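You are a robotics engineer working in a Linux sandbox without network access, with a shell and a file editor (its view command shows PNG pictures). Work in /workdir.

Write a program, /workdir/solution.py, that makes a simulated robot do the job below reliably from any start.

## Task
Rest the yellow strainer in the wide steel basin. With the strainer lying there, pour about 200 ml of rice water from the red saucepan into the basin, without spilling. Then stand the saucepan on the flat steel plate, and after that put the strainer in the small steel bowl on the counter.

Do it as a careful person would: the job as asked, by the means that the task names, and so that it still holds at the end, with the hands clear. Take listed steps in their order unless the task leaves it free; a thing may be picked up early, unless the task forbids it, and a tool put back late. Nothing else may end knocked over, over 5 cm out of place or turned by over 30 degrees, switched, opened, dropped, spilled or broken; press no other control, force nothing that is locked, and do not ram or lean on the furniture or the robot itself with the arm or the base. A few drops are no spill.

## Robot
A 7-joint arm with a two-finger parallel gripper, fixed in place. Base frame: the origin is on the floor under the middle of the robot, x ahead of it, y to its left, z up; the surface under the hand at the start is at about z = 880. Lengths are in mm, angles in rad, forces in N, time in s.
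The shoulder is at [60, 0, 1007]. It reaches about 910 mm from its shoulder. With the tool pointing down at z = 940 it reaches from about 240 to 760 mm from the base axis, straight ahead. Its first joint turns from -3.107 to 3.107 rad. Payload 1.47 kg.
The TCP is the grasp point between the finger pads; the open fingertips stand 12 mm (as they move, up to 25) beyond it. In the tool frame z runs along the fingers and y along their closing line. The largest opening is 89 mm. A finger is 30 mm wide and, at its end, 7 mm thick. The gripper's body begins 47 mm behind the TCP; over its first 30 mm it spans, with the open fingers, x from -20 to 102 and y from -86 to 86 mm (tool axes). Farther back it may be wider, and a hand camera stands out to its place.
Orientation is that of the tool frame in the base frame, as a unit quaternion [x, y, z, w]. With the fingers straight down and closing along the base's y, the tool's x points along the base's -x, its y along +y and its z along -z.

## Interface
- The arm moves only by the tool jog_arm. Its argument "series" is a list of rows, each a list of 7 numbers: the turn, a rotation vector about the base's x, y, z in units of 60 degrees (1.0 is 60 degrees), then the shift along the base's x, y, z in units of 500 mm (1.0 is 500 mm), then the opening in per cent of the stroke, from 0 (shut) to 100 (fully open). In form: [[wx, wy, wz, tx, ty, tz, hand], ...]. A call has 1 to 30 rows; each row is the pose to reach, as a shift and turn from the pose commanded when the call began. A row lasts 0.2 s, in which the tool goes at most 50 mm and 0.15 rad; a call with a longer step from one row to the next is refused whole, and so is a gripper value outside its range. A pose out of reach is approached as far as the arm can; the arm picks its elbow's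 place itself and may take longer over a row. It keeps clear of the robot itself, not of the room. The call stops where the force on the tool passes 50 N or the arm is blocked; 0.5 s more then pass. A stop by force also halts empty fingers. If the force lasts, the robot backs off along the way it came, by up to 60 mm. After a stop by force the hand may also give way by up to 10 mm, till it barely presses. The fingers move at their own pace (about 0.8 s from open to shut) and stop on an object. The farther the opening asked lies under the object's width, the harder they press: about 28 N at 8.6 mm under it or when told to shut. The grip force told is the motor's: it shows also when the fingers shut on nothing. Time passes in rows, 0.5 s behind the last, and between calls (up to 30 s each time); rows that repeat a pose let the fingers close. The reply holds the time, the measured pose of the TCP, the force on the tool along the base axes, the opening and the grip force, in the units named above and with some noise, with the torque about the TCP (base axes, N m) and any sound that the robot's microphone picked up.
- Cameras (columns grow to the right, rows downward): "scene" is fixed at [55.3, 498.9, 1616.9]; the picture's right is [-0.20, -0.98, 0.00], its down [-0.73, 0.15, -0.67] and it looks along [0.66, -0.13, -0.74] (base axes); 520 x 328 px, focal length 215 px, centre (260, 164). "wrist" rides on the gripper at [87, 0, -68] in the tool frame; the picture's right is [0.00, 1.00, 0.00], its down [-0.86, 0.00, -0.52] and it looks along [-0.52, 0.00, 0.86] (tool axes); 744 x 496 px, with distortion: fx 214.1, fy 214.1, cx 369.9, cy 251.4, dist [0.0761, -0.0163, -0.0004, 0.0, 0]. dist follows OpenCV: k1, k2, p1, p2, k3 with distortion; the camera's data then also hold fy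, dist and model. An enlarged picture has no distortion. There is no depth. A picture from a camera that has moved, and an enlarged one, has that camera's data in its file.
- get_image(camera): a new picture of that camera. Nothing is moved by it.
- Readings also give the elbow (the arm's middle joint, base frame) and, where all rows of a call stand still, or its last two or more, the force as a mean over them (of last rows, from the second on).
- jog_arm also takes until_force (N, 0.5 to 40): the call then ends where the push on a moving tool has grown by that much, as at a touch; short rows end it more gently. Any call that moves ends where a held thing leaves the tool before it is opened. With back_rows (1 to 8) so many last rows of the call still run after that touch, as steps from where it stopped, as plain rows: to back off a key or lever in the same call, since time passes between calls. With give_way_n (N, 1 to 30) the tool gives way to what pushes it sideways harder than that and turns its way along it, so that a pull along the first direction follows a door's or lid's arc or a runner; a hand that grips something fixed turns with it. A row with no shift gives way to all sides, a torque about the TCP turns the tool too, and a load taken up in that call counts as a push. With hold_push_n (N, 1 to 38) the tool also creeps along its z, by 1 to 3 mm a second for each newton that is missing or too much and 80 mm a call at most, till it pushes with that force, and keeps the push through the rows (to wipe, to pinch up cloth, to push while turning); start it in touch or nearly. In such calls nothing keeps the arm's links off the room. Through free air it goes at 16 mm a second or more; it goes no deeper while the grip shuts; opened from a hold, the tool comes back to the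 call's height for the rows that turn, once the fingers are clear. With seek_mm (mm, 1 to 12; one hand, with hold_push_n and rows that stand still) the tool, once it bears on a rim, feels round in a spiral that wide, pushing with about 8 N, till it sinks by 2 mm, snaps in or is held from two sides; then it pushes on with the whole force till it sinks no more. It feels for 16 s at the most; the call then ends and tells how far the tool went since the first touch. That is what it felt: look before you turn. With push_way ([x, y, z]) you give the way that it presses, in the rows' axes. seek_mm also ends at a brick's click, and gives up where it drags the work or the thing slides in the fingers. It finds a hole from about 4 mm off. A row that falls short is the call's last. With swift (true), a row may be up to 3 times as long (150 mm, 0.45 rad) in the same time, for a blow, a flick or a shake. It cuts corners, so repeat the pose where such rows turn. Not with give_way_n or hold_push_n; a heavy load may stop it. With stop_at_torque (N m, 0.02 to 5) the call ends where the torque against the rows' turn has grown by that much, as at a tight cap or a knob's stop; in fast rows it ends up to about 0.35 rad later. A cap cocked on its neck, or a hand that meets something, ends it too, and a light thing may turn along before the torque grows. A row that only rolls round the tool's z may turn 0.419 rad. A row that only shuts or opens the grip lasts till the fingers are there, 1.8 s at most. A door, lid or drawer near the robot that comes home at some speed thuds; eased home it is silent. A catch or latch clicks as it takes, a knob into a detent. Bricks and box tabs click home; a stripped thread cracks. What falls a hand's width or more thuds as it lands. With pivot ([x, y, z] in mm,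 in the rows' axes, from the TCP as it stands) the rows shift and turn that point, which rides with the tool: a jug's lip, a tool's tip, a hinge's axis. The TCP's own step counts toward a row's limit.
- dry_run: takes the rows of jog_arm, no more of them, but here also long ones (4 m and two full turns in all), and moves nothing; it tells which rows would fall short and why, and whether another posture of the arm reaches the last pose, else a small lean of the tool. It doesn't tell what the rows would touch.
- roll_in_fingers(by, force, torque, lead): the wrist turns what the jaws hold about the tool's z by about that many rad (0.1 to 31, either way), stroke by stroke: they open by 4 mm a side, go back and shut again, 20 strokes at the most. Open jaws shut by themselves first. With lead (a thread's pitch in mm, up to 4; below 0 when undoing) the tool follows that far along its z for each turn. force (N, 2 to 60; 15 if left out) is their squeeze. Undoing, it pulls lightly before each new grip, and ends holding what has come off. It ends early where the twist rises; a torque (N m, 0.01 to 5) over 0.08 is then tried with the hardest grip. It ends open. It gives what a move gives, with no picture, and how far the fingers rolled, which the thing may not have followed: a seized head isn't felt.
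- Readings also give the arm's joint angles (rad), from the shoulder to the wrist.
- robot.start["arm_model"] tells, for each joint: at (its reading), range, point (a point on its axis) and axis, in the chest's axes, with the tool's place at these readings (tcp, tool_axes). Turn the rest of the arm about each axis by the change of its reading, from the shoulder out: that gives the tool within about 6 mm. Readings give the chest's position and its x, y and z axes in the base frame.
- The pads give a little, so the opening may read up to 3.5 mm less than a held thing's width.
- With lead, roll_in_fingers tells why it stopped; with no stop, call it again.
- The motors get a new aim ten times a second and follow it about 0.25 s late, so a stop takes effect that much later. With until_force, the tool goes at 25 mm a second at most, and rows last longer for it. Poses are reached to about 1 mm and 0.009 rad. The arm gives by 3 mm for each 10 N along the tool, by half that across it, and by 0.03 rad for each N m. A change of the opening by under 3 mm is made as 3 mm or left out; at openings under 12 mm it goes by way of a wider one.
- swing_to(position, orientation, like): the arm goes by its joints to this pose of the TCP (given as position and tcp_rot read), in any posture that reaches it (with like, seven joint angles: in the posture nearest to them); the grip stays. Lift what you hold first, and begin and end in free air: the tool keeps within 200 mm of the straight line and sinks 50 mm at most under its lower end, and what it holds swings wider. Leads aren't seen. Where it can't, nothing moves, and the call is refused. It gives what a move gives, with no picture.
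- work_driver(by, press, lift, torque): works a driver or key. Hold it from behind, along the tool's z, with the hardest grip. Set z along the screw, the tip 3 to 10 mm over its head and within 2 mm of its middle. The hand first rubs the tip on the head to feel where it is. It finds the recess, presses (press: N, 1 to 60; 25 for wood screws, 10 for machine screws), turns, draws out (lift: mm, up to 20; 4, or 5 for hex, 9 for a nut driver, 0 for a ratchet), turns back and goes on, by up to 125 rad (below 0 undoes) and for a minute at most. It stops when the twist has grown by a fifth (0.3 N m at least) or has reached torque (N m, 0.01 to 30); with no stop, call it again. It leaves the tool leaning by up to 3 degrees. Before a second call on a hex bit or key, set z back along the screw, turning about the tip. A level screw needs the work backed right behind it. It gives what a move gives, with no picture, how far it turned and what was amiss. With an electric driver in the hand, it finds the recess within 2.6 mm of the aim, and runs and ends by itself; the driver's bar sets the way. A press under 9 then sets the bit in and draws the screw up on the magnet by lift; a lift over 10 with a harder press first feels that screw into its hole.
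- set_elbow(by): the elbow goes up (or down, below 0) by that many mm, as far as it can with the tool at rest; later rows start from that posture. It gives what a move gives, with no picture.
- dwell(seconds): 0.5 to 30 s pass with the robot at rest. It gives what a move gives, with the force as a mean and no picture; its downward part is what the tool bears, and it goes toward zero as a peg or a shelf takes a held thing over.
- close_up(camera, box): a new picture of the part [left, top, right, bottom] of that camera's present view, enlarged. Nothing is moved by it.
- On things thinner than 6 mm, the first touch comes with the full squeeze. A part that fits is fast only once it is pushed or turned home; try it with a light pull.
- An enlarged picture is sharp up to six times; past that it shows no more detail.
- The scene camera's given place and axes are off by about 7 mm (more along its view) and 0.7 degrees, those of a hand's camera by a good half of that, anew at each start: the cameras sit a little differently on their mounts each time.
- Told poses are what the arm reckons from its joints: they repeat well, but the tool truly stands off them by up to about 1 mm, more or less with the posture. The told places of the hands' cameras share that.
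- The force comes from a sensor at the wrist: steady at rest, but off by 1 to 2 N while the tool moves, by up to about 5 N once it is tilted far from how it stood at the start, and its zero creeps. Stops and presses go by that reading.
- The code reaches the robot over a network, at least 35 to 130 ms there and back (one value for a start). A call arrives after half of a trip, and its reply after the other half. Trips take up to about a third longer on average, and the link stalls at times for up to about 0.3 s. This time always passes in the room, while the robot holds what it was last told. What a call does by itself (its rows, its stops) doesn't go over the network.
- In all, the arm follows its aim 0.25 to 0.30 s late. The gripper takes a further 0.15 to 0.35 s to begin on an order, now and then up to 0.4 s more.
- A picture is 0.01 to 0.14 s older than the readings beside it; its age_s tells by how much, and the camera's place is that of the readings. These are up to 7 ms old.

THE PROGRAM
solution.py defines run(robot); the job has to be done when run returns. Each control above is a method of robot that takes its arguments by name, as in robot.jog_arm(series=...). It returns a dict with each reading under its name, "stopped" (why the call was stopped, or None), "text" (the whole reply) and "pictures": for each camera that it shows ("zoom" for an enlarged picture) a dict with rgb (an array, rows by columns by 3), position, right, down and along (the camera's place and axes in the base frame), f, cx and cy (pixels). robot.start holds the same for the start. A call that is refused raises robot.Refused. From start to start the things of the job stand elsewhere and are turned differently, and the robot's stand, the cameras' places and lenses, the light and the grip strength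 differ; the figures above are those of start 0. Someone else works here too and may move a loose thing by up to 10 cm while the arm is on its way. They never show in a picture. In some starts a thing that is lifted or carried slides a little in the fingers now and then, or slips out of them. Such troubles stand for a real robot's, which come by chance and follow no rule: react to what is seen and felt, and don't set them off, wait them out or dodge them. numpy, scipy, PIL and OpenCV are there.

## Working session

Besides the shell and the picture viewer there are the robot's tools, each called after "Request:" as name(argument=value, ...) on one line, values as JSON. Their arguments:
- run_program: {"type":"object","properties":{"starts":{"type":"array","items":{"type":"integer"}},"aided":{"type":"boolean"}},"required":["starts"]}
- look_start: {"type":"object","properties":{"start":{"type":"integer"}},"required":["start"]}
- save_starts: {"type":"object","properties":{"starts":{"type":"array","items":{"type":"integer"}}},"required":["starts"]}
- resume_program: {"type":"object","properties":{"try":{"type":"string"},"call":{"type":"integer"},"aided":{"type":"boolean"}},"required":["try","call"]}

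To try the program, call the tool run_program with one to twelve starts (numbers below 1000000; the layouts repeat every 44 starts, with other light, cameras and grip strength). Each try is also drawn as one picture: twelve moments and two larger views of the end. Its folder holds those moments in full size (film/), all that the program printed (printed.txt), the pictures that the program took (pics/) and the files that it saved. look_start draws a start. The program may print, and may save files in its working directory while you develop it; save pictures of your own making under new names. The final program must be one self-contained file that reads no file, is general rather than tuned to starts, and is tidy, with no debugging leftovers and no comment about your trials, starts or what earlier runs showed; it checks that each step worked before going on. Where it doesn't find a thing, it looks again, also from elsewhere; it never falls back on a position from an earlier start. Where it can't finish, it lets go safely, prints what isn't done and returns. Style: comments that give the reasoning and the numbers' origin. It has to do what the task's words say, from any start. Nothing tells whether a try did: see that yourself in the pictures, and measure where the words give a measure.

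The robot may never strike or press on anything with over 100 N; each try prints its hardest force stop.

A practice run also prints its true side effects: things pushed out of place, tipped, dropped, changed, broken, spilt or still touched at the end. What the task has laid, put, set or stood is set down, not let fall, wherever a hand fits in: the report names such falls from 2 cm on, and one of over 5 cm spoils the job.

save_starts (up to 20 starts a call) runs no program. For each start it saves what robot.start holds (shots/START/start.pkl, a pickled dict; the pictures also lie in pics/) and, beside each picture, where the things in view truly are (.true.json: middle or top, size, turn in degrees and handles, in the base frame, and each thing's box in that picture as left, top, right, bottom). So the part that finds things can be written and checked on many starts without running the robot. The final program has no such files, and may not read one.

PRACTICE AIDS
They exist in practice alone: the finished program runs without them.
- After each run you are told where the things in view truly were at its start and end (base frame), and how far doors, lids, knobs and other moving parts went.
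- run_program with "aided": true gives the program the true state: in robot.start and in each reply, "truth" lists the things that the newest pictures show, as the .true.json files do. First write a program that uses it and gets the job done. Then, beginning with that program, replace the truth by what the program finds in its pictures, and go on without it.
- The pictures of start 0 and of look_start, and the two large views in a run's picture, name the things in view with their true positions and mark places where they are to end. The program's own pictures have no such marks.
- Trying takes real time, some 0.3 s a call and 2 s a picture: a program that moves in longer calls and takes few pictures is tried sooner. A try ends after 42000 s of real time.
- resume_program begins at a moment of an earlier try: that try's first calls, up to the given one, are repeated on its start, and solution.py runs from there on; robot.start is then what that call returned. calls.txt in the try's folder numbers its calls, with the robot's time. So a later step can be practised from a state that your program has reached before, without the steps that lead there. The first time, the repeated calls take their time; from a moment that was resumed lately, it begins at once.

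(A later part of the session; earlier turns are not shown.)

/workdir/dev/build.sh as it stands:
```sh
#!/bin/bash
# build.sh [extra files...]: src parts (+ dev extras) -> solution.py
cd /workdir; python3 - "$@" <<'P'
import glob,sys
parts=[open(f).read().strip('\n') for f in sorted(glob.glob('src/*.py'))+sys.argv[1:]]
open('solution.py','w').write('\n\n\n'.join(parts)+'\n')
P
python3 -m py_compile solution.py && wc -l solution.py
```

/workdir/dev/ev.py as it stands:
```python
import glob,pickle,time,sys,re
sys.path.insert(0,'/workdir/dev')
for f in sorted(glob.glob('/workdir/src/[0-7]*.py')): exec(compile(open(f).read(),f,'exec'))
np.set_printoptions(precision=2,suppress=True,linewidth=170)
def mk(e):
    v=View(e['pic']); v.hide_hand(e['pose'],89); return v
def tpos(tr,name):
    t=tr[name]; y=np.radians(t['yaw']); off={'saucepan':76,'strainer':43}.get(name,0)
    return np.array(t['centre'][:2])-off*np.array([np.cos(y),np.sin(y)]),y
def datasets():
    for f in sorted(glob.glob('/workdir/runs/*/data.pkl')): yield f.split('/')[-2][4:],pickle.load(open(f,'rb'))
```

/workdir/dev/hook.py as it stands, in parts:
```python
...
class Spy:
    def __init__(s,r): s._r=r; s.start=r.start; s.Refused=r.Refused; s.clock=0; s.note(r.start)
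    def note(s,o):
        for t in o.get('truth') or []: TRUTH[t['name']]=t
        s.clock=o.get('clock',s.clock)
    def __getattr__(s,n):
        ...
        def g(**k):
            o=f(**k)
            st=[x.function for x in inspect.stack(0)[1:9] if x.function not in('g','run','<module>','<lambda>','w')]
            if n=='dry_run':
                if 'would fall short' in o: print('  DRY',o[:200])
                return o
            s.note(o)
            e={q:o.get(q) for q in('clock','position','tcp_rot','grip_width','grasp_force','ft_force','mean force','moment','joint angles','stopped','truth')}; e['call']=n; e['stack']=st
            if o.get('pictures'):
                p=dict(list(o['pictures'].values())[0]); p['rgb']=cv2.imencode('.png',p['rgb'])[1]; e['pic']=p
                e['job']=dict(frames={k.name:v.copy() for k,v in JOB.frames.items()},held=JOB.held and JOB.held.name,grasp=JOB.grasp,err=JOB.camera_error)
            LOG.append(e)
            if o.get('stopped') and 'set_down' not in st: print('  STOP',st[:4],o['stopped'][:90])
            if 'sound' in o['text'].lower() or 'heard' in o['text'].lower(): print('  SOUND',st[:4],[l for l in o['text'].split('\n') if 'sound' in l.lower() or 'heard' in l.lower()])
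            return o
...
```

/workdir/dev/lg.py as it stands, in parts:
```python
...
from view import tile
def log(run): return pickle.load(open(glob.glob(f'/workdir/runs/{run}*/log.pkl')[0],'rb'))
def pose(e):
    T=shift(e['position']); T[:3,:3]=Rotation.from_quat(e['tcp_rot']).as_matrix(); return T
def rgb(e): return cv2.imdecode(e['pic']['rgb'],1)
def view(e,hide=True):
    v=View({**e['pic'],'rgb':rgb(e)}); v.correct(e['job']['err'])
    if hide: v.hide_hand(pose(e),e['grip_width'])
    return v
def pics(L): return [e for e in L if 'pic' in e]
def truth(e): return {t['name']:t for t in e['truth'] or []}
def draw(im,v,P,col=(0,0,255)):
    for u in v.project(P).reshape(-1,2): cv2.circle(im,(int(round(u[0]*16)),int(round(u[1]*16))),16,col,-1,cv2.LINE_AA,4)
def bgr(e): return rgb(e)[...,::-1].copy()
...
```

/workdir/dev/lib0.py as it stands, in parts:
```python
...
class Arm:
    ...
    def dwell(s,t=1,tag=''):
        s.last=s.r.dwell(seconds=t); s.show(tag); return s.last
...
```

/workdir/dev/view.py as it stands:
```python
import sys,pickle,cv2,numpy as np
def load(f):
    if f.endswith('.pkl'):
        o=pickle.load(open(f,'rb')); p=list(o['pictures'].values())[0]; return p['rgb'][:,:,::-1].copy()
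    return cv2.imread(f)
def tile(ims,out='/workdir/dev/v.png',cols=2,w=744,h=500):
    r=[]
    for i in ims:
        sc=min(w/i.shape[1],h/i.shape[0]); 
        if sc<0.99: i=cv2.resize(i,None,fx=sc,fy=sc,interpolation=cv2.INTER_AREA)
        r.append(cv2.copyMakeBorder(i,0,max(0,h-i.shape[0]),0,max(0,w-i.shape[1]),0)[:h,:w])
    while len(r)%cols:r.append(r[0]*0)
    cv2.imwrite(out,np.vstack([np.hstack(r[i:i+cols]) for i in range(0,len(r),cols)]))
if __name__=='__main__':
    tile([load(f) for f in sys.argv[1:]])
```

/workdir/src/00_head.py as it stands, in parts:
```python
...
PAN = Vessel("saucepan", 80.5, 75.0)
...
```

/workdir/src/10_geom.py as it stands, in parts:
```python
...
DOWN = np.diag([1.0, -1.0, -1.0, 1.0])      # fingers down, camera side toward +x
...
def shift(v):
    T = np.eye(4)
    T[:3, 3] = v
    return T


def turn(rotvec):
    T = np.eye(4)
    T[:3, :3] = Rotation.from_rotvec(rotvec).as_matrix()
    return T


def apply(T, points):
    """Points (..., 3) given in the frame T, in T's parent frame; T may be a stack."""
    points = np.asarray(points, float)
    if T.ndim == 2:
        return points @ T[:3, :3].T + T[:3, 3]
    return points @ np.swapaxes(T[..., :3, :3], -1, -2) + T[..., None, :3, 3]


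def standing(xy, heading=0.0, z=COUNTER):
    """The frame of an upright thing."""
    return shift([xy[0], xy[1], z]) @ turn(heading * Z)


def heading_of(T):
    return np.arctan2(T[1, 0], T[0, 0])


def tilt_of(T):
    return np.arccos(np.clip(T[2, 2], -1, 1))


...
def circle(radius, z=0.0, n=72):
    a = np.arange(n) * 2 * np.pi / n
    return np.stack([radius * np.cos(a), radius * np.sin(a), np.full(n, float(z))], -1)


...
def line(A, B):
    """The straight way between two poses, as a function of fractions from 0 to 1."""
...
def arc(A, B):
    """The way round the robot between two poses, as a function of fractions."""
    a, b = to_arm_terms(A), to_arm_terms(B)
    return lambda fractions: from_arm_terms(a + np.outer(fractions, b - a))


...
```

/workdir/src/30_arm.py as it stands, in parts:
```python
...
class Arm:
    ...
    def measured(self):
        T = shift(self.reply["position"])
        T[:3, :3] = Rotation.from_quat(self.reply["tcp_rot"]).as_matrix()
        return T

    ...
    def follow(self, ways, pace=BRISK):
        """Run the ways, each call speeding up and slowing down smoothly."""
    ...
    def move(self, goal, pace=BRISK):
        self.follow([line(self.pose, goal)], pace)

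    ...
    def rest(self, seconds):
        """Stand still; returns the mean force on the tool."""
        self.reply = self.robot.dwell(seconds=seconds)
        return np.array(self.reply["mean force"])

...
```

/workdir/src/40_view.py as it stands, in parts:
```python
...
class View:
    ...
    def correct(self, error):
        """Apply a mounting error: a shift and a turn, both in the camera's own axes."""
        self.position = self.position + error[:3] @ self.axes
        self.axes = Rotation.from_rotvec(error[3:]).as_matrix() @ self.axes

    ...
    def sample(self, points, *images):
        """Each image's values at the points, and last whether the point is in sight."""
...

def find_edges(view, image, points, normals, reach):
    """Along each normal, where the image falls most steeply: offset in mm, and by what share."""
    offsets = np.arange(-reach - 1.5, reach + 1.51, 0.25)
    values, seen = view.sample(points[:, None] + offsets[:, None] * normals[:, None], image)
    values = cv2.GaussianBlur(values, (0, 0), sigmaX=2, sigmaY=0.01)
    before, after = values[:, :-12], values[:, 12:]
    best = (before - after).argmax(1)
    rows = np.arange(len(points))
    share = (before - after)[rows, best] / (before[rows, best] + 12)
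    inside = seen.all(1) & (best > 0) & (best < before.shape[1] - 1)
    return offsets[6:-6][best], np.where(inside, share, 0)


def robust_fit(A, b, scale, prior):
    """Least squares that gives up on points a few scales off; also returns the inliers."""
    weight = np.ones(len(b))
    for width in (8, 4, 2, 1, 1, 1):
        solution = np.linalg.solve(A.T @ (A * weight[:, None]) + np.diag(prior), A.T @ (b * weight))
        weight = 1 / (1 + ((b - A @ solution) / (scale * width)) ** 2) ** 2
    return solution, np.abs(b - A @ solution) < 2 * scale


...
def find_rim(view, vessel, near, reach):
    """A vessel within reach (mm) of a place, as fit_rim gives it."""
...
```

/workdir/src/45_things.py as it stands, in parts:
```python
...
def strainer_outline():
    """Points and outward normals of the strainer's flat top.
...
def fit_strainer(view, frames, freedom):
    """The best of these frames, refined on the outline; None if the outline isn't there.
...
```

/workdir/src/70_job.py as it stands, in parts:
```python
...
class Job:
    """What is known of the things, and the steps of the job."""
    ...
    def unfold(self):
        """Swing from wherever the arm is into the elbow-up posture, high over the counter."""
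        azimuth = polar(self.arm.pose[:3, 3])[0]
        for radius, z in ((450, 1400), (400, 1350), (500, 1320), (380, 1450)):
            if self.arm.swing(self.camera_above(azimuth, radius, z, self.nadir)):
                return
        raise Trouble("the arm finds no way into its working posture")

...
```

```bash
cd /workdir; python3 - <<'E'
p='dev/hook.py'; s=open(p).read()
s=s.replace("e['call']=n;","e['call']=n; s.last={**getattr(s,'last',{}),**{k:v for k,v in e.items() if v is not None and k in('clock','position','tcp_rot','grip_width','ft_force','joint angles')}}; e.update(s.last);")
s=s.replace("s.note(r.start)","s.note(r.start); s.last={k:r.start[k] for k in('clock','position','tcp_rot','grip_width','ft_force','joint angles')}")
open(p,'w').write(s)
p='dev/lg.py'; s=open(p).read()
s=s.replace("def log(run): return pickle.load(open(glob.glob(f'/workdir/runs/{run}*/log.pkl')[0],'rb'))","""def log(run):
    L=pickle.load(open(glob.glob(f'/workdir/runs/{run}*/log.pkl')[0],'rb'))
    for a,b in zip(L,L[1:]):
        for k in('clock','position','tcp_rot','grip_width','ft_force'):
            if b[k] is None: b[k]=a[k]
    return L""")
open(p,'w').write(s)
E
python3 dev/lg.py 014 26 76; python3 dev/lg.py 014 96 180 | grep -v "'go', 'go'"
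```

```text
13 28 jog  ['go', 'go'] [ 357 -382 1182] 88.9 [-1.3, 1.2, 0.1] 
14 28 get 7 ['picture', 'picture_of_room'] [ 357 -382 1182] 88.9 [-1.3, 1.2, 0.1] 
15 30 jog  ['grip', 'take'] [ 357 -382 1182] 48.1 [-1.32, 1.3, 0.31] 
16 32 jog  ['go', 'take'] [ 362 -322 1031] 48.1 [0.0, 0.1, -0.1] 
17 34 jog  ['go', 'take'] [ 362 -322  987] 48.1 [-0.1, 0.1, -0.1] 
18 37 jog  ['feel', 'take'] [ 362 -322  928] 48.1 [-0.1, 0.0, -0.1] 
19 38 jog  ['grip', 'take'] [ 362 -322  928] 0.0 [-0.08, 0.04, -0.02] 
20 40 dwe  ['rest', 'take'] [ 362 -322  928] 0.0 [-0.07, 0.05, -0.02] 
21 41 jog  ['grip', 'take'] [ 362 -322  928] 48.4 [-0.07, 0.05, 0.03] 
22 43 jog  ['move', 'take'] [ 362 -322  988] 48.4 [-0.3, -0.1, 0.1] 
23 43 get 8 ['picture', 'picture_of_room'] [ 362 -322  988] 48.4 [-0.3, -0.1, 0.1] 
24 44 jog  ['go', 'go'] [ 362 -321 1032] 48.4 [-0.1, -0.1, 0.0] 
25 46 jog  ['go', 'go'] [ 397 -433 1199] 48.4 [-0.8, 0.7, -0.1] 
26 46 get 9 ['picture', 'picture_of_room'] [ 397 -433 1199] 48.4 [-0.8, 0.7, -0.1] 
27 48 jog  ['grip', 'take'] [ 397 -433 1198] 48.4 [-0.62, 0.5, 0.16] 
28 50 jog  ['go', 'take'] [ 426 -384 1031] 48.4 [-0.1, 0.1, -0.1] 
29 51 jog  ['go', 'take'] [ 426 -384  988] 48.4 [-0.2, 0.1, 0.1] 
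30 54 jog  ['feel', 'take'] [ 427 -384  927] 48.4 [0.0, 0.0, 0.1] 
31 55 jog  ['grip', 'take'] [ 427 -384  927] 25.2 [-0.07, 0.05, 0.06] 
32 56 dwe  ['rest', 'take'] [ 427 -384  927] 25.2 [-0.06, 0.05, 0.04] 
33 58 jog  ['move', 'lift'] [ 427 -385  957] 25.2 [-0.2, -0.2, -0.3] 
34 58 get 10 ['picture', 'picture_of_room'] [ 427 -385  957] 25.2 [-0.2, -0.2, -0.3] 
35 60 jog  ['go', 'go'] [ 427 -384 1057] 25.2 [0.0, 0.0, -0.2] 
36 63 jog  ['go', 'go'] [ 292 -219 1188] 25.2 [-1.3, 0.7, 0.2] 
37 63 get 11 ['picture', 'picture_of_room'] [ 292 -219 1188] 25.2 [-1.3, 0.7, 0.2] 
38 67 jog  ['go', 'go'] [ 334 -183 1105] 25.2 [0.7, 0.6, 0.0] 
39 68 jog  ['go', 'go'] [ 334 -183 1073] 25.2 [1.1, 0.9, 0.0] 
40 70 jog  ['move', 'set_down'] [ 334 -183  993] 25.2 [0.8, 0.8, -0.1] 
41 73 jog  ['feel', 'set_down'] [ 334 -183  980] 25.2 [0.6, 0.8, 0.4] stopped in row 11: the force o
42 74 jog  ['grip', 'set_down'] [ 334 -183  980] 48.1 [0.76, 0.72, 0.07] 
43 75 dwe  ['rest', 'set_down'] [ 334 -183  980] 48.1 [0.71, 0.69, 0.04] 
54 98 jog  ['feel', 'take'] [619  46 941] 33.3 [-0.7, -0.5, 0.4] 
55 100 jog  ['grip', 'take'] [620  48 942] 9.9 [-0.03, 1.4, 1.44] 
56 101 dwe  ['rest', 'take'] [620  48 942] 9.9 [-0.29, 2.58, 2.61] 
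57 103 jog  ['move', 'lift'] [619  45 970] 9.9 [-0.9, -0.3, -8.6] 
58 103 get 16 ['picture', 'picture_of_room'] [619  45 970] 9.9 [-0.9, -0.3, -8.6] 
64 119 get 17 ['picture', 'picture_of_room'] [ 413 -194 1142] 9.9 [-0.4, 0.6, -8.0] 
67 125 get 18 ['picture', 'pour'] [ 421   61 1028] 9.6 [1.5, 2.2, -1.0] 
68 128 jog  ['pour', '_run_code'] [ 420   58 1051] 9.6 [0.3, -1.0, -5.3] 
69 131 jog  ['pour', '_run_code'] [ 420   46 1074] 9.6 [0.1, -1.5, -7.2] 
70 138 jog  ['pour', '_run_code'] [ 420   29 1092] 9.6 [0.0, -1.3, -6.1] 
71 141 dwe  ['rest', 'pour'] [ 420   29 1091] 9.6 [-0.03, -1.46, -5.95] 
72 141 get 19 ['picture', 'pour'] [ 420   29 1091] 9.6 [-0.1, -1.4, -6.0] 
73 143 jog  ['pour', '_run_code'] [ 420   45 1075] 9.6 [0.2, -1.9, -4.1] 
74 146 jog  ['pour', '_run_code'] [ 420   58 1052] 9.6 [-1.3, -0.1, -1.4] 
75 149 jog  ['pour', '_run_code'] [ 421   61 1027] 9.6 [0.4, 2.0, 2.0] 
76 150 dwe  ['rest', 'pour'] [ 421   61 1027] 9.6 [0.02, 1.74, 2.18] 
77 150 get 20 ['picture', 'pour'] [ 421   61 1027] 9.6 [-0.1, 2.0, 2.2] 
78 150 get 21 ['picture', 'picture_of_room'] [ 421   61 1027] 9.6 [-0.1, 2.0, 2.2] 
81 156 get 22 ['picture', 'picture_of_room'] [ 535  246 1141] 9.6 [-0.6, 0.8, -5.4] 
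86 165 jog  ['move', 'set_down'] [464 384 959] 9.6 [-0.9, 0.1, -5.8] 
87 167 jog  ['feel', 'set_down'] [465 384 955] 9.6 [-0.4, 0.1, -3.6] stopped in row 7: the force on
88 168 jog  ['grip', 'set_down'] [465 384 954] 33.3 [-1.14, 0.26, -0.87] 
89 169 dwe  ['rest', 'set_down'] [465 384 954] 33.3 [-1.14, 0.24, 0.16] 
90 170 jog  ['move', 'set_down'] [ 454  390 1013] 33.3 [-0.9, 0.3, 0.1] 
91 170 get 23 ['picture', 'picture_of_room'] [ 454  390 1013] 33.3 [-0.9, 0.3, 0.1] 
96 176 get 24 ['picture', 'picture_of_room'] [ 522  344 1198] 33.3 [-1.1, -0.3, 0.0] 
```

```bash
cd /workdir; cat > dev/t8.py <<'E'
exec(open('/workdir/dev/lg.py').read())
L=log('014'); P=pics(L); ims=[]
for n in (16,17,19,22):
    e=P[n]; v=view(e); im=bgr(e); F=pose(e)@np.linalg.inv(e['job']['grasp'])
    draw(im,v,apply(F,circle(80.5,75))); ims.append(im); t=truth(e).get('saucepan'); print(n,t and (t['centre'],t['tilt'],t['foot_top_z'],t['yaw']),F[:3,3],np.degrees(tilt_of(F)),np.degrees(heading_of(F)))
tile(ims)
E
python3 dev/t8.py
```

```text
16 ([739.0, 81.0, 950.0], 0, [907.0, 992.0], -15.0) [668.38 103.55 909.66] 0.4986676567622217 -15.00686571894563
17 ([402.0, -319.0, 1120.0], 0, [1077.0, 1163.0], -126.0) [ 449.1  -260.75 1080.53] 0.4624534449070072 -126.18953964342761
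19 ([354.0, -30.0, 997.0], 44, [866.0, 1128.0], -160.0) [420.27  12.88 995.22] 41.96243417301605 -160.51661080169168
22 ([524.0, 121.0, 1111.0], 2, [1063.0, 1159.0], -126.0) [ 569.43  178.7  1079.89] 0.3001174733070274 -127.70895465918235
```

View /workdir/dev/v.png

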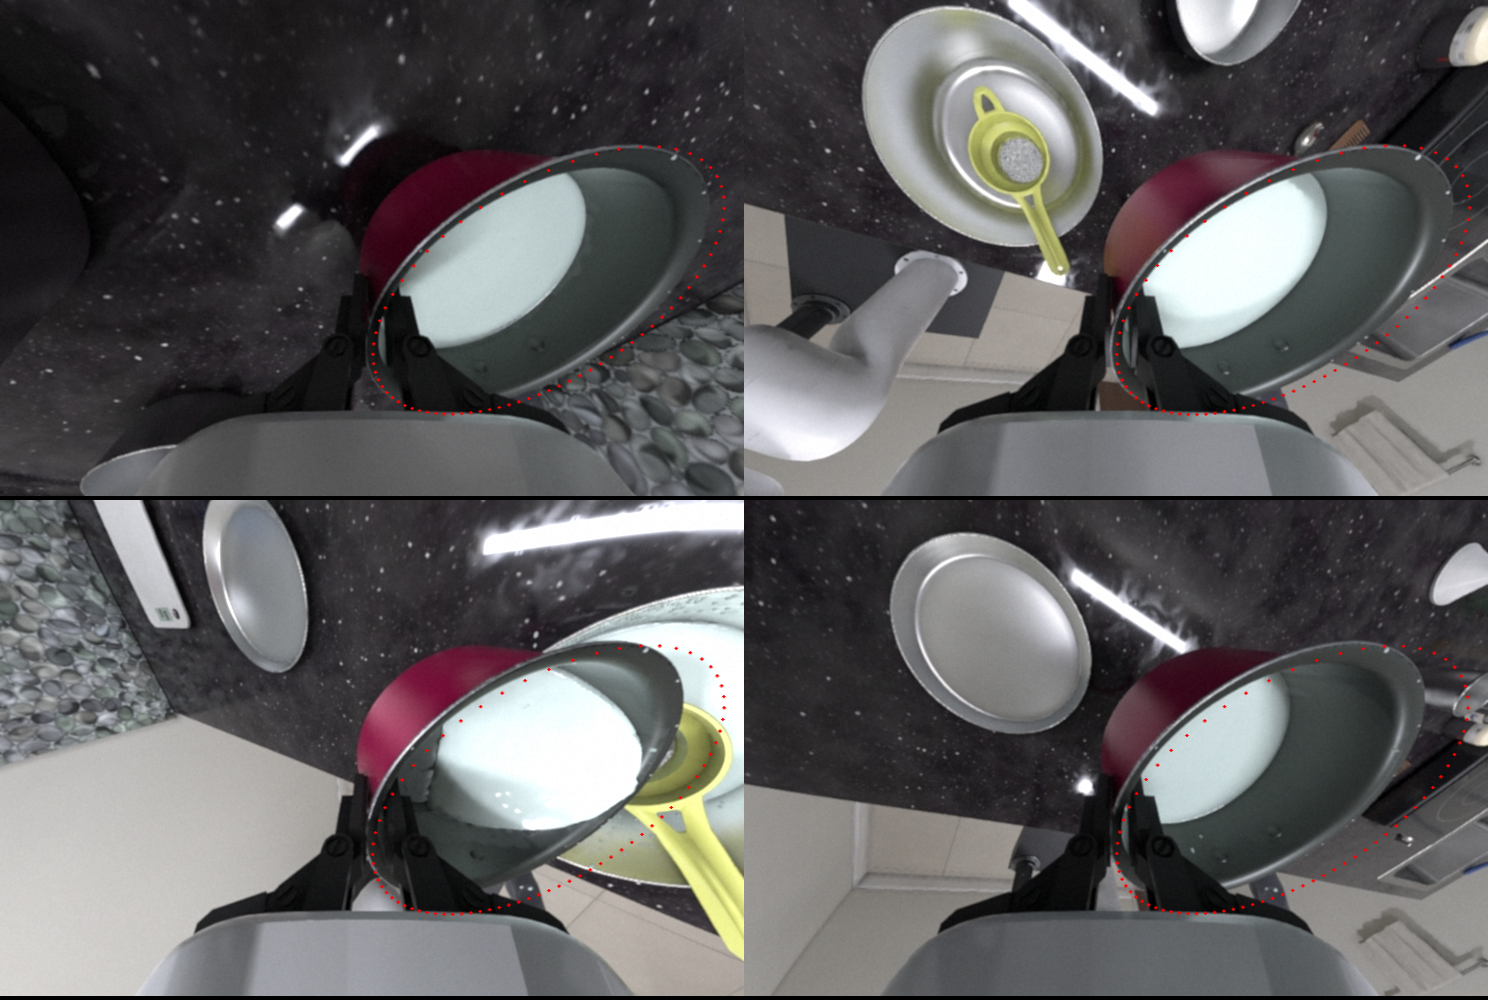

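```bash
cd /workdir; python3 - <<'E'
p='/workdir/src/40_view.py'; s=open(p).read()
a=s.index('def find_edges'); b=s.index('def robust_fit')
s=s[:a]+'''def find_edges(view, image, points, normals, reach, either=False):
    """Along each normal, where the image falls most steeply: offset in mm, and by what share.

    With either, a rise counts as well.
    """
    offsets = np.arange(-reach - 1.5, reach + 1.51, 0.25)
    values, seen = view.sample(points[:, None] + offsets[:, None] * normals[:, None], image)
    values = cv2.GaussianBlur(values, (0, 0), sigmaX=2, sigmaY=0.01)
    before, after = values[:, :-12], values[:, 12:]
    falls = np.abs(before - after) if either else before - after
    best = falls.argmax(1)
    rows = np.arange(len(points))
    share = falls[rows, best] / (np.maximum(before, after)[rows, best] + 12)
    inside = seen.all(1) & (best > 0) & (best < before.shape[1] - 1)
    return offsets[6:-6][best], np.where(inside, share, 0)


def across_sight(eye, points, normals):
    """The normals of a flat outline, turned about it till they are square to the line of sight."""
    across = np.cross(np.cross(Z, normals), points - eye)
    across *= np.sign((across * normals).sum(-1, keepdims=True))
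    return across / np.linalg.norm(across, axis=-1, keepdims=True)


'''+s[b:]
open(p,'w').write(s)
E
cat > dev/t8.py <<'E'
exec(open('/workdir/dev/lg.py').read())
L=log('014'); P=pics(L); ims=[]
for n in (16,17):
    e=P[n]; v=view(e); F=pose(e)@np.linalg.inv(e['job']['grasp']); g=e['job']['grasp']; u=g[:3,3]*[1,1,0]/76
    F=F@shift(4.5*u-3*Z)
    N=circle(1.0,n=720); pts=80.5*N+75*Z; eye=apply(np.linalg.inv(F),v.position); A=across_sight(eye,pts,N)
    Q=pts[None]+np.arange(15,-15,-0.2)[:,None,None]*A[None]
    R,G,B,seen=v.sample(apply(F,Q),*[np.ascontiguousarray(v.rgb[...,i]) for i in range(3)]); im=np.dstack([B,G,R]); im[~seen]*=0.5
    im=cv2.resize(np.clip(im*1.3,0,255).astype(np.uint8),None,fx=2,fy=1); im[75,::6]=(0,255,255); ims.append(im)
tile(ims,cols=1,w=1440,h=155)
E
python3 dev/t8.py
```

```text
(no output)
```

View /workdir/dev/v.png

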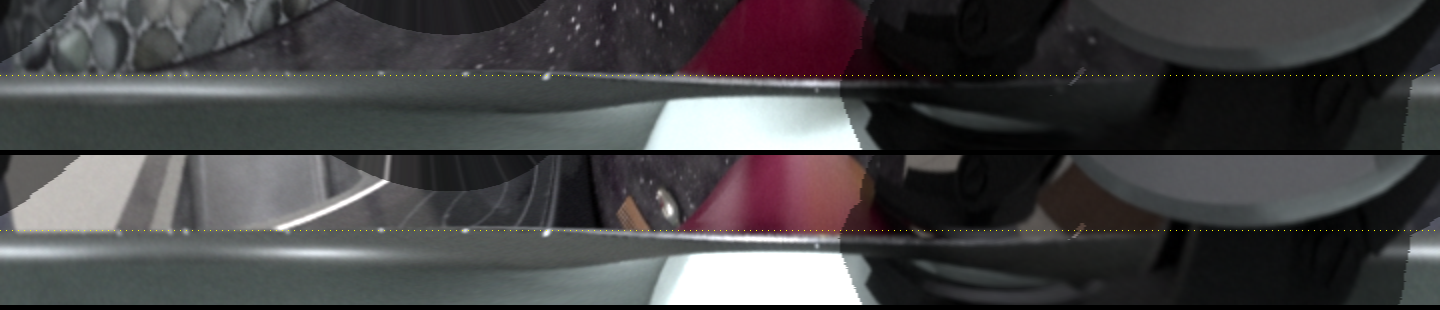

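```bash
cd /workdir; cat > solution.py <<'E'
import numpy as np,pickle
def run(robot):
    T=[];F=[]
    for i in range(90):
        o=robot.dwell(seconds=1.5); T.append(o['clock']); F.append(o['mean force'])
    F=np.array(F); pickle.dump((T,F),open('f.pkl','wb'))
    print('dt',round(T[1]-T[0],2),[ (k,round(float(np.sqrt(np.mean((F[k:]-F[:-k])**2))),3)) for k in (1,2,4,8,16,32)],'z',F[::12,2])
E
```

```text
(no output)
```

Request:
run_program(starts=[0,17,3], aided=true)

```text
start 0: the program ran to its end; ended at 185 s after 90 calls; force stops 0; side effects: none; picture: runs/015_start0/film.png
truly, at the start (base frame, mm): strainer middle [392.0, -404.0, 900.0], turned 110.0 degrees; steel basin middle [420.0, -96.0, 919.0], turned 165.0 degrees; saucepan middle [742.0, 85.0, 922.0], turned -15.0 degrees; steel plate middle [533.0, 353.0, 890.0], turned 82.0 degrees; steel bowl middle [664.0, -235.0, 906.0], turned -175.0 degrees
truly, at the end (base frame, mm): strainer middle [392.0, -404.0, 900.0], turned 110.0 degrees; steel basin middle [420.0, -96.0, 919.0], turned 165.0 degrees; saucepan middle [742.0, 85.0, 922.0], turned -15.0 degrees; steel plate middle [533.0, 353.0, 890.0], turned 82.0 degrees; steel bowl middle [664.0, -235.0, 906.0], turned -175.0 degrees
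dt 2.1 [(1, 0.015), (2, 0.018), (4, 0.023), (8, 0.031), (16, 0.041), (32, 0.054)] z [0.   0.01 0.   0.03 0.04 0.02 0.03 0.05]

start 17: the program ran to its end; ended at 188 s after 90 calls; force stops 0; side effects: none; picture: runs/015_start17/film.png
truly, at the start (base frame, mm): strainer middle [291.0, -550.0, 900.0], turned -68.0 degrees; steel basin middle [387.0, -223.0, 919.0], turned 4.0 degrees; saucepan middle [517.0, 50.0, 922.0], turned 10.0 degrees; steel plate middle [352.0, 385.0, 890.0], turned -1.0 degrees; steel bowl middle [837.0, -49.0, 906.0], turned 138.0 degrees
truly, at the end (base frame, mm): strainer middle [291.0, -550.0, 900.0], turned -68.0 degrees; steel basin middle [387.0, -223.0, 919.0], turned 4.0 degrees; saucepan middle [517.0, 50.0, 922.0], turned 10.0 degrees; steel plate middle [352.0, 385.0, 890.0], turned -1.0 degrees; steel bowl middle [837.0, -49.0, 906.0], turned 138.0 degrees
dt 2.1 [(1, 0.028), (2, 0.044), (4, 0.068), (8, 0.1), (16, 0.156), (32, 0.231)] z [0.03 0.29 0.29 0.32 0.12 0.1  0.16 0.18]

start 3: the program ran to its end; ended at 191 s after 90 calls; force stops 0; side effects: none; picture: runs/015_start3/film.png
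truly, at the start (base frame, mm): strainer middle [391.0, -540.0, 900.0], turned -100.0 degrees; steel basin middle [567.0, -248.0, 919.0], turned 68.0 degrees; saucepan middle [431.0, 60.0, 922.0], turned -164.0 degrees; steel plate middle [375.0, 452.0, 890.0], turned -156.0 degrees; steel bowl middle [809.0, -10.0, 906.0], turned -167.0 degrees
truly, at the end (base frame, mm): strainer middle [391.0, -540.0, 900.0], turned -100.0 degrees; steel basin middle [567.0, -248.0, 919.0], turned 68.0 degrees; saucepan middle [431.0, 60.0, 922.0], turned -164.0 degrees; steel plate middle [375.0, 452.0, 890.0], turned -156.0 degrees; steel bowl middle [809.0, -10.0, 906.0], turned -167.0 degrees
dt 2.1 [(1, 0.026), (2, 0.038), (4, 0.055), (8, 0.077), (16, 0.114), (32, 0.155)] z [ 0.03 -0.01  0.12  0.05  0.05  0.01  0.03  0.14]
```

```bash
cd /workdir
cat > dev/t8.py <<'E'
exec(open('/workdir/dev/lg.py').read())
L=log('014'); st=pickle.load(open('/workdir/shots/0/start.pkl','rb')); R0=pose(st)[:3,:3]
E=[e for e in L if e['call']!='get_image' and not (98<e['clock']<168.5) and not e['stopped'] and e['grip_width']>30]
A=np.concatenate([pose(e)[:3,:3]-R0 for e in E]); F=np.concatenate([e.get('mean force') or e['ft_force'] for e in E])
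b=np.linalg.lstsq(A,F,rcond=None)[0]; print(b,(F-A@b).reshape(-1,3).std(0),(F-A@b).reshape(-1,3).mean(0),len(E))
b=np.linalg.lstsq(A[:,2:],F,rcond=None)[0]; print(b,(F-A[:,2:]@b).reshape(-1,3).std(0))
cal=pickle.load(open('/workdir/dev/cal.pkl','rb'))
for name,d in datasets():
    v=mk(d['saucepan']); v.correct(cal[name]); c=find_rim(v,PAN,tpos(d['scene']['truth'],'saucepan')[0],20)[0]
    N=circle(1.0,n=90); best=None
    for z in np.arange(900,935,1.):
        pts=np.r_[c,z]+70*N; o,f=find_edges(v,v.rgb[...,1],pts,N,5); g=f>0.3
        # only the far wall's waterline
        g&=((pts-v.position)[:,:2]*N[:,:2]).sum(1)>25
        if g.sum()<20: continue
        x,inl=robust_fit(np.ones((g.sum(),1)),o[g],0.5,[1e-3]); r=np.abs(o[g]-x[0]).mean()
        if best is None or r<best[0]: best=(round(r,2),z,round(70+x[0],1),g.sum())
    print(name,best,end='; ')
E
python3 dev/t8.py
```

```text
[-0.13 -0.06 -3.74] [0.21 0.18 0.35] [-0.1   0.    0.28] 50
[-4.09] [0.18 0.19 0.34]
start0 (np.float64(0.31), np.float64(908.0), np.float64(74.4), np.int64(29)); start10 (np.float64(0.9), np.float64(915.0), np.float64(71.5), np.int64(52)); start5 (np.float64(0.36), np.float64(923.0), np.float64(68.5), np.int64(59)); start1 (np.float64(0.27), np.float64(908.0), np.float64(74.5), np.int64(40)); start11 (np.float64(0.31), np.float64(917.0), np.float64(71.0), np.int64(67)); start12 (np.float64(0.26), np.float64(908.0), np.float64(74.7), np.int64(33)); start2 (np.float64(0.44), np.float64(916.0), np.float64(71.9), np.int64(56)); start23 (np.float64(0.27), np.float64(909.0), np.float64(74.6), np.int64(24)); start27 (np.float64(0.36), np.float64(918.0), np.float64(71.6), np.int64(49)); start3 (np.float64(0.54), np.float64(920.0), np.float64(70.0), np.int64(62)); start4 (np.float64(0.26), np.float64(920.0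), np.float64(71.2), np.int64(42)); start6 (np.float64(0.27), np.float64(920.0), np.float64(70.5), np.int64(51)); start7 (np.float64(0.49), np.float64(919.0), np.float64(70.8), np.int64(56)); start8 (np.float64(0.4), np.float64(921.0), np.float64(70.1), np.int64(58)); start9 (np.float64(0.44), np.float64(919.0), np.float64(71.2), np.int64(52)); 
```

```bash
cd /workdir; cat > dev/t8.py <<'E'
exec(open('/workdir/dev/lg.py').read())
L=log('014'); st=pickle.load(open('/workdir/shots/0/start.pkl','rb')); R0=pose(st)[:3,:3]
E=[e for e in L if e['call']!='get_image' and not (98<e['clock']<168.5) and not e['stopped'] and e['grip_width']>30]
for e in E[::3]:
    R=pose(e)[:3,:3]; F=np.array(e.get('mean force') or e['ft_force']); print(round(e['clock']),round(np.degrees(np.arccos(-R[2,2]))),F,-4.09*(R-R0)[:,2],R.T@F)
E
python3 dev/t8.py
```

```text
4 31 [-2.5  0.6  0.4] [-2.11  0.13 -0.59] [-1.96 -0.45 -1.65]
12 31 [-2.2 -0.7  0.2] [-1.88 -1.02 -0.6 ] [-1.83 -0.43 -1.36]
28 25 [-1.3  1.2  0.1] [-1.05  1.36 -0.38] [-1.54  0.29 -0.82]
34 0 [-0.1  0.1 -0.1] [-0.    0.01 -0.  ] [-0.13  0.06  0.1 ]
43 0 [-0.3 -0.1  0.1] [-0.01  0.01 -0.  ] [-0.    0.32 -0.1 ]
48 10 [-0.62  0.5   0.16] [-0.43  0.55 -0.06] [-0.74  0.19 -0.29]
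54 0 [0.  0.  0.1] [-0.02  0.03 -0.  ] [ 0.  -0.  -0.1]
77 18 [ 0.7  1.  -0.1] [ 0.9   0.89 -0.2 ] [ 1.17 -0.21 -0.28]
88 24 [-2.05  0.    0.2 ] [-1.67 -0.29 -0.37] [-1.76 -0.35 -1.02]
169 11 [-1.14  0.24  0.16] [-0.71  0.36 -0.08] [-0.26 -1.08 -0.38]
173 11 [-1.   0.4  0.3] [-0.71  0.36 -0.08] [-0.06 -1.   -0.5 ]
178 10 [-0.7 -0.3  0.1] [-0.53 -0.43 -0.06] [-0.71 -0.18 -0.22]
184 10 [-0.7 -0.4 -0.3] [-0.47 -0.5  -0.06] [-0.82 -0.22  0.17]
192 10 [-0.95  0.15  0.11] [-0.69  0.15 -0.06] [-0.92  0.1  -0.27]
200 18 [0.6 0.8 0.1] [ 0.97  0.8  -0.2 ] [ 0.91 -0.15 -0.39]
228 10 [ 0.1 -0.5 -0.3] [ 0.14 -0.7  -0.06] [0.55 0.03 0.21]
234 25 [-2.3  0.7  0.4] [-1.61  0.6  -0.38] [-2.01  0.14 -1.37]
```

```bash
cd /workdir; cat > dev/x_bias.py <<'E'
def run(robot):
    np.set_printoptions(precision=2,suppress=True,linewidth=170)
    j=Job(robot); a=j.arm; R0=a.pose[:3,:3]; j.unfold(); T0=standing([450,0],0,1250)@DOWN; a.follow([arc(a.pose,T0)])
    G=[];F=[]
    for v in [(0,0),(0,30),(0,0),(0,-30),(0,0),(30,0),(0,0),(-30,0),(0,0),(45,0),(0,0),(-15,0),(0,0)]:
        a.move(T0@turn(np.radians([*v,0]))); f1=np.array(a.reply['ft_force']); f=a.rest(1); R=a.measured()[:3,:3]
        G.append(R.T@Z-R0.T@Z); F.append(R.T@f); 
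    G,F=np.array(G),np.array(F); D=F[1::2]-(F[:-1:2]+F[2::2])/2; E=G[1::2]-(G[:-1:2]+G[2::2])/2
    A=np.linalg.lstsq(E,D,rcond=None)[0]; print(A.T.ravel(),'res',np.abs(E@A-D).max(0),'zero',F[0],F[-1])
E
dev/build.sh dev/x_bias.py
```

```text
1215 solution.py
```

Request:
run_program(starts=[0,17,3,4], aided=true)

```text
start 0: the program crashed; ended at 17 s after 9 calls; force stops 0; side effects: none; picture: runs/016_start0/film.png
truly, at the start (base frame, mm): strainer middle [392.0, -404.0, 900.0], turned 110.0 degrees; steel basin middle [420.0, -96.0, 919.0], turned 165.0 degrees; saucepan middle [742.0, 85.0, 922.0], turned -15.0 degrees; steel plate middle [533.0, 353.0, 890.0], turned 82.0 degrees; steel bowl middle [664.0, -235.0, 906.0], turned -175.0 degrees
truly, at the end (base frame, mm): strainer middle [392.0, -404.0, 900.0], turned 110.0 degrees; steel basin middle [420.0, -96.0, 919.0], turned 165.0 degrees; saucepan middle [742.0, 85.0, 922.0], turned -15.0 degrees; steel plate middle [533.0, 353.0, 890.0], turned 82.0 degrees; steel bowl middle [664.0, -235.0, 906.0], turned -175.0 degrees
Traceback (most recent call last):
  File "solution.py", line 1212, in run
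    a.move(T0@turn(np.radians([*v,0]))); f1=np.array(a.reply['ft_force']); f=a.rest(1); R=a.measured()[:3,:3]
    ~~~~~~^^^^^^^^^^^^^^^^^^^^^^^^^^^^^
  File "solution.py", line 302, in move
    self.follow([line(self.pose, goal)], pace)
    ~~~~~~~~~~~^^^^^^^^^^^^^^^^^^^^^^^^^^^^^^^
  File "solution.py", line 299, in follow
    raise Trouble(f"a move ended early ({why})")
<run_path>.Trouble: a move ended early (fell short)

start 17: the program crashed; ended at 18 s after 9 calls; force stops 0; side effects: none; picture: runs/016_start17/film.png
truly, at the start (base frame, mm): strainer middle [291.0, -550.0, 900.0], turned -68.0 degrees; steel basin middle [387.0, -223.0, 919.0], turned 4.0 degrees; saucepan middle [517.0, 50.0, 922.0], turned 10.0 degrees; steel plate middle [352.0, 385.0, 890.0], turned -1.0 degrees; steel bowl middle [837.0, -49.0, 906.0], turned 138.0 degrees
truly, at the end (base frame, mm): strainer middle [291.0, -550.0, 900.0], turned -68.0 degrees; steel basin middle [387.0, -223.0, 919.0], turned 4.0 degrees; saucepan middle [517.0, 50.0, 922.0], turned 10.0 degrees; steel plate middle [352.0, 385.0, 890.0], turned -1.0 degrees; steel bowl middle [837.0, -49.0, 906.0], turned 138.0 degrees
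Traceback (most recent call last):
  File "solution.py", line 1212, in run
    a.move(T0@turn(np.radians([*v,0]))); f1=np.array(a.reply['ft_force']); f=a.rest(1); R=a.measured()[:3,:3]
    ~~~~~~^^^^^^^^^^^^^^^^^^^^^^^^^^^^^
  File "solution.py", line 302, in move
    self.follow([line(self.pose, goal)], pace)
    ~~~~~~~~~~~^^^^^^^^^^^^^^^^^^^^^^^^^^^^^^^
  File "solution.py", line 299, in follow
    raise Trouble(f"a move ended early ({why})")
<run_path>.Trouble: a move ended early (fell short)

start 3: the program crashed; ended at 18 s after 9 calls; force stops 0; side effects: none; picture: runs/016_start3/film.png
truly, at the start (base frame, mm): strainer middle [391.0, -540.0, 900.0], turned -100.0 degrees; steel basin middle [567.0, -248.0, 919.0], turned 68.0 degrees; saucepan middle [431.0, 60.0, 922.0], turned -164.0 degrees; steel plate middle [375.0, 452.0, 890.0], turned -156.0 degrees; steel bowl middle [809.0, -10.0, 906.0], turned -167.0 degrees
truly, at the end (base frame, mm): strainer middle [391.0, -540.0, 900.0], turned -100.0 degrees; steel basin middle [567.0, -248.0, 919.0], turned 68.0 degrees; saucepan middle [431.0, 60.0, 922.0], turned -164.0 degrees; steel plate middle [375.0, 452.0, 890.0], turned -156.0 degrees; steel bowl middle [809.0, -10.0, 906.0], turned -167.0 degrees
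Traceback (most recent call last):
  File "solution.py", line 1212, in run
    a.move(T0@turn(np.radians([*v,0]))); f1=np.array(a.reply['ft_force']); f=a.rest(1); R=a.measured()[:3,:3]
    ~~~~~~^^^^^^^^^^^^^^^^^^^^^^^^^^^^^
  File "solution.py", line 302, in move
    self.follow([line(self.pose, goal)], pace)
    ~~~~~~~~~~~^^^^^^^^^^^^^^^^^^^^^^^^^^^^^^^
  File "solution.py", line 299, in follow
    raise Trouble(f"a move ended early ({why})")
<run_path>.Trouble: a move ended early (fell short)

start 4: the program crashed; ended at 20 s after 9 calls; force stops 0; side effects: none; picture: runs/016_start4/film.png
truly, at the start (base frame, mm): strainer middle [677.0, -33.0, 900.0], turned 157.0 degrees; steel basin middle [470.0, 180.0, 919.0], turned 73.0 degrees; saucepan middle [346.0, 533.0, 922.0], turned 43.0 degrees; steel plate middle [303.0, 810.0, 890.0], turned 128.0 degrees; steel bowl middle [688.0, 346.0, 906.0], turned -28.0 degrees
truly, at the end (base frame, mm): strainer middle [677.0, -33.0, 900.0], turned 157.0 degrees; steel basin middle [470.0, 180.0, 919.0], turned 73.0 degrees; saucepan middle [346.0, 533.0, 922.0], turned 43.0 degrees; steel plate middle [303.0, 810.0, 890.0], turned 128.0 degrees; steel bowl middle [688.0, 346.0, 906.0], turned -28.0 degrees
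Traceback (most recent call last):
  File "solution.py", line 1212, in run
    a.move(T0@turn(np.radians([*v,0]))); f1=np.array(a.reply['ft_force']); f=a.rest(1); R=a.measured()[:3,:3]
    ~~~~~~^^^^^^^^^^^^^^^^^^^^^^^^^^^^^
  File "solution.py", line 302, in move
    self.follow([line(self.pose, goal)], pace)
    ~~~~~~~~~~~^^^^^^^^^^^^^^^^^^^^^^^^^^^^^^^
  File "solution.py", line 299, in follow
    raise Trouble(f"a move ended early ({why})")
<run_path>.Trouble: a move ended early (fell short)
```

```bash
cd /workdir; sed -i 's/standing(\[450,0\],0,1250)/standing([420,0],0,1110)/' dev/x_bias.py; dev/build.sh dev/x_bias.py
```

```text
1215 solution.py
```

Request:
run_program(starts=[0,17,3], aided=true)

```text
start 0: the program ran to its end; ended at 51 s after 28 calls; force stops 0; side effects: none; picture: runs/017_start0/film.png
truly, at the start (base frame, mm): strainer middle [392.0, -404.0, 900.0], turned 110.0 degrees; steel basin middle [420.0, -96.0, 919.0], turned 165.0 degrees; saucepan middle [742.0, 85.0, 922.0], turned -15.0 degrees; steel plate middle [533.0, 353.0, 890.0], turned 82.0 degrees; steel bowl middle [664.0, -235.0, 906.0], turned -175.0 degrees
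truly, at the end (base frame, mm): strainer middle [392.0, -404.0, 900.0], turned 110.0 degrees; steel basin middle [420.0, -96.0, 919.0], turned 165.0 degrees; saucepan middle [742.0, 85.0, 922.0], turned -15.0 degrees; steel plate middle [533.0, 353.0, 890.0], turned 82.0 degrees; steel bowl middle [664.0, -235.0, 906.0], turned -175.0 degrees; top drawer unit drawer middle [452.0, -175.0, 755.0], slid to 0.0 (shut 0.0, open 475.0)
truly, parts that move: top drawer unit drawer slides from 0 (shut) to 475 (open) mm: 0 at the start, 0 to 0 on the way, 0 at the end
[-3.71 -0.27 -0.15 -0.07 -2.47 -1.03 -0.5  -1.02 -7.11] res [0.12 0.14 0.31] zero [-0.12  0.09 -0.05] [-0.06 -0.08  0.11]

start 17: the program ran to its end; ended at 52 s after 28 calls; force stops 0; side effects: none; picture: runs/017_start17/film.png
truly, at the start (base frame, mm): strainer middle [291.0, -550.0, 900.0], turned -68.0 degrees; steel basin middle [387.0, -223.0, 919.0], turned 4.0 degrees; saucepan middle [517.0, 50.0, 922.0], turned 10.0 degrees; steel plate middle [352.0, 385.0, 890.0], turned -1.0 degrees; steel bowl middle [837.0, -49.0, 906.0], turned 138.0 degrees
truly, at the end (base frame, mm): strainer middle [291.0, -550.0, 900.0], turned -68.0 degrees; steel basin middle [387.0, -223.0, 919.0], turned 4.0 degrees; saucepan middle [517.0, 50.0, 922.0], turned 10.0 degrees; steel plate middle [352.0, 385.0, 890.0], turned -1.0 degrees; steel bowl middle [837.0, -49.0, 906.0], turned 138.0 degrees; top drawer unit drawer middle [452.0, -225.0, 755.0], slid to 0.0 (shut 0.0, open 475.0)
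truly, parts that move: top drawer unit drawer slides from 0 (shut) to 475 (open) mm: 0 at the start, 0 to 0 on the way, 0 at the end
[ 0.77 -1.05  1.21  0.5   0.6  -0.11 -0.19  0.03  0.22] res [0.13 0.07 0.13] zero [-0.23  0.14 -0.32] [-0.31  0.13 -0.18]

start 3: the program ran to its end; ended at 54 s after 28 calls; force stops 0; side effects: none; picture: runs/017_start3/film.png
truly, at the start (base frame, mm): strainer middle [391.0, -540.0, 900.0], turned -100.0 degrees; steel basin middle [567.0, -248.0, 919.0], turned 68.0 degrees; saucepan middle [431.0, 60.0, 922.0], turned -164.0 degrees; steel plate middle [375.0, 452.0, 890.0], turned -156.0 degrees; steel bowl middle [809.0, -10.0, 906.0], turned -167.0 degrees
truly, at the end (base frame, mm): strainer middle [391.0, -540.0, 900.0], turned -100.0 degrees; steel basin middle [567.0, -248.0, 919.0], turned 68.0 degrees; saucepan middle [431.0, 60.0, 922.0], turned -164.0 degrees; steel plate middle [375.0, 452.0, 890.0], turned -156.0 degrees; steel bowl middle [809.0, -10.0, 906.0], turned -167.0 degrees; top drawer unit drawer middle [502.0, -175.0, 755.0], slid to 0.0 (shut 0.0, open 475.0)
truly, parts that move: top drawer unit drawer slides from 0 (shut) to 475 (open) mm: 0 at the start, 0 to 0 on the way, 0 at the end
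[ 0.72  0.21 -0.31  0.06  0.04 -0.88  0.21 -0.19  0.03] res [0.22 0.29 0.17] zero [ 0.26  0.06 -0.1 ] [ 0.07  0.03 -0.5 ]
```

```bash
cd /workdir
cat >> src/45_things.py <<'E'


def nudged(frame, pivot, spans, counts):
    """Frames on a grid of shifts along and turns about the pivot frame's x, y and z."""
    axes = [np.linspace(low, high, n) for (low, high), n in zip(spans, counts)]
    moves = np.stack(np.meshgrid(*axes), -1).reshape(-1, 6)
    T = np.tile(np.eye(4), (len(moves), 1, 1))
    T[:, :3, :3], T[:, :3, 3] = Rotation.from_rotvec(moves[:, 3:]).as_matrix(), moves[:, :3]
    return frame @ pivot @ T @ np.linalg.inv(pivot)


def find_pan_in_hand(view, frame, grasp):
    """The pan's frame as it hangs in the fingers, near the given one; None if it isn't there.

    It can slide down, droop, and swing about the closing line. Its lip shows as an edge
    all round, and most plainly on the near side, where the red wall is behind it.
    """
    pivot = shift(grasp[:3, 3]) @ turn(np.arctan2(grasp[1, 3], grasp[0, 3]) * Z)
    normals = circle(1.0, n=90)
    lip = PAN.radius * normals + PAN.height * Z
    red = cv2.GaussianBlur(view.red, (0, 0), 1.0)
    light = cv2.GaussianBlur(view.light, (0, 0), 0.7)
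    reach = np.array([3, 0, 20, 0.2, 0.15, 0])
    for gap, shrink in ((2.5, 1), (1.5, 0.25), (0.8, 0.08)):
        across = gap * across_sight(apply(np.linalg.inv(frame), view.position), lip, normals)
        frames = nudged(frame, pivot, np.outer(shrink * reach, [-1, 1]), [3, 1, 13, 9, 9, 1])
        red_in, light_in, seen = view.sample(apply(frames, lip - across), red, light)
        red_out, light_out, seen_too = view.sample(apply(frames, lip + across), red, light)
        wall = np.clip((red_out - red_in) / 0.25, -1, 1)
        edge = np.clip(np.abs(light_out - light_in) / 0.25, 0, 1) - np.clip(red_in / 0.1, 0, 1)
        scores = ((3 * wall + edge) * (seen & seen_too)).sum(1) / ((seen & seen_too).sum(1) + 5)
        frame = frames[scores.argmax()]
    return (frame, scores.max()) if scores.max() > 0.3 else (None, scores.max())


def find_strainer_in_hand(view, frame, grasp):
    """The strainer's frame in the fingers: it can slide, and swing about the closing line."""
    spans = [(-18, 18), (0, 0), (-12, 6), (0, 0), (-0.6, 0.2), (0, 0)]
    frames = nudged(frame, shift(grasp[:3, 3]), spans, [13, 1, 7, 1, 21, 1])
    return fit_strainer(view, frames, [6, 2, 3, 0.03, 0.1, 0.03])
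E
cat > dev/t8.py <<'E'
exec(open('/workdir/dev/lg.py').read())
ims=[]
for run in sys.argv[1].split(','):
  L=log(run); P=pics(L)
  for n,e in enumerate(P):
    j=e['job']
    if not j['held']: continue
    v=view(e); im=bgr(e); F0=pose(e)@np.linalg.inv(j['grasp']); t=truth(e).get(j['held']); t0=time.time()
    if j['held']=='saucepan': F,sc=find_pan_in_hand(v,F0,j['grasp']); pts=circle(80.5,75); mid=[76,0,42]
    else: F,sc=find_strainer_in_hand(v,F0,j['grasp']),0; pts=strainer_outline()[0]; mid=[43,0,-20]
    if F is not None:
        draw(im,v,apply(F,pts)); print(n,j['held'],f'{sc:.2f}','moved',(np.linalg.inv(F0)@F)[:3,3].round(1),'err',t and (apply(F,mid)-t['centre']).round(1),f'tilt {np.degrees(tilt_of(F)):.1f}',t and t['tilt'],f'{time.time()-t0:.1f}')
    else: print(n,j['held'],sc,None)
    if len(sys.argv)>2 and str(n) in sys.argv[2].split(','): ims.append(im)
if ims: tile(ims)
E
python3 dev/t8.py 014 10,11,19,31
```

```text
10 strainer 0.00 moved [  2.4   0.2 -20.5] err [ -3.1   3.7 -14.3] tilt 6.3 0 0.0
11 strainer 0.00 moved [  2.4   0.3 -15.7] err [ -0.7  -0.5 -12.2] tilt 13.8 18 0.0
16 saucepan 1.65 moved [13.2  7.8 20.3] err [ 3.7  5.5 39.5] tilt 15.7 0 0.2
17 saucepan 1.51 moved [13.6  3.7 27.4] err [ 3.1 -1.3 50. ] tilt 17.4 0 0.2
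18 saucepan 1.38 moved [ -1.3  -2.2 -11.3] err [-2.2 -0.1 -0.5] tilt 0.8 1 0.2
19 saucepan 1.16 moved [ 8.8  1.7 16.8] err [ -2.5 -27.6  33.5] tilt 32.6 44 0.2
20 saucepan 1.29 moved [  1.3   1.7 -11.8] err [-1.5 -2.8 -1. ] tilt 1.3 0 0.2
21 saucepan 1.30 moved [  1.3   1.7 -11.8] err [-1.5 -2.8 -1. ] tilt 1.3 0 0.2
22 saucepan 1.43 moved [ -1.   -0.9 -12.1] err [-1.1 -1.7 -1.9] tilt 0.8 2 0.2
30 strainer 0.00 moved [  1.    0.4 -17.4] err [ -5.5  -5.4 -10.7] tilt 24.8 19 0.0
31 strainer 0.00 moved [  1.3   0.5 -20.6] err [  0.8  -0.5 -12.4] tilt 16.6 21 0.0
```

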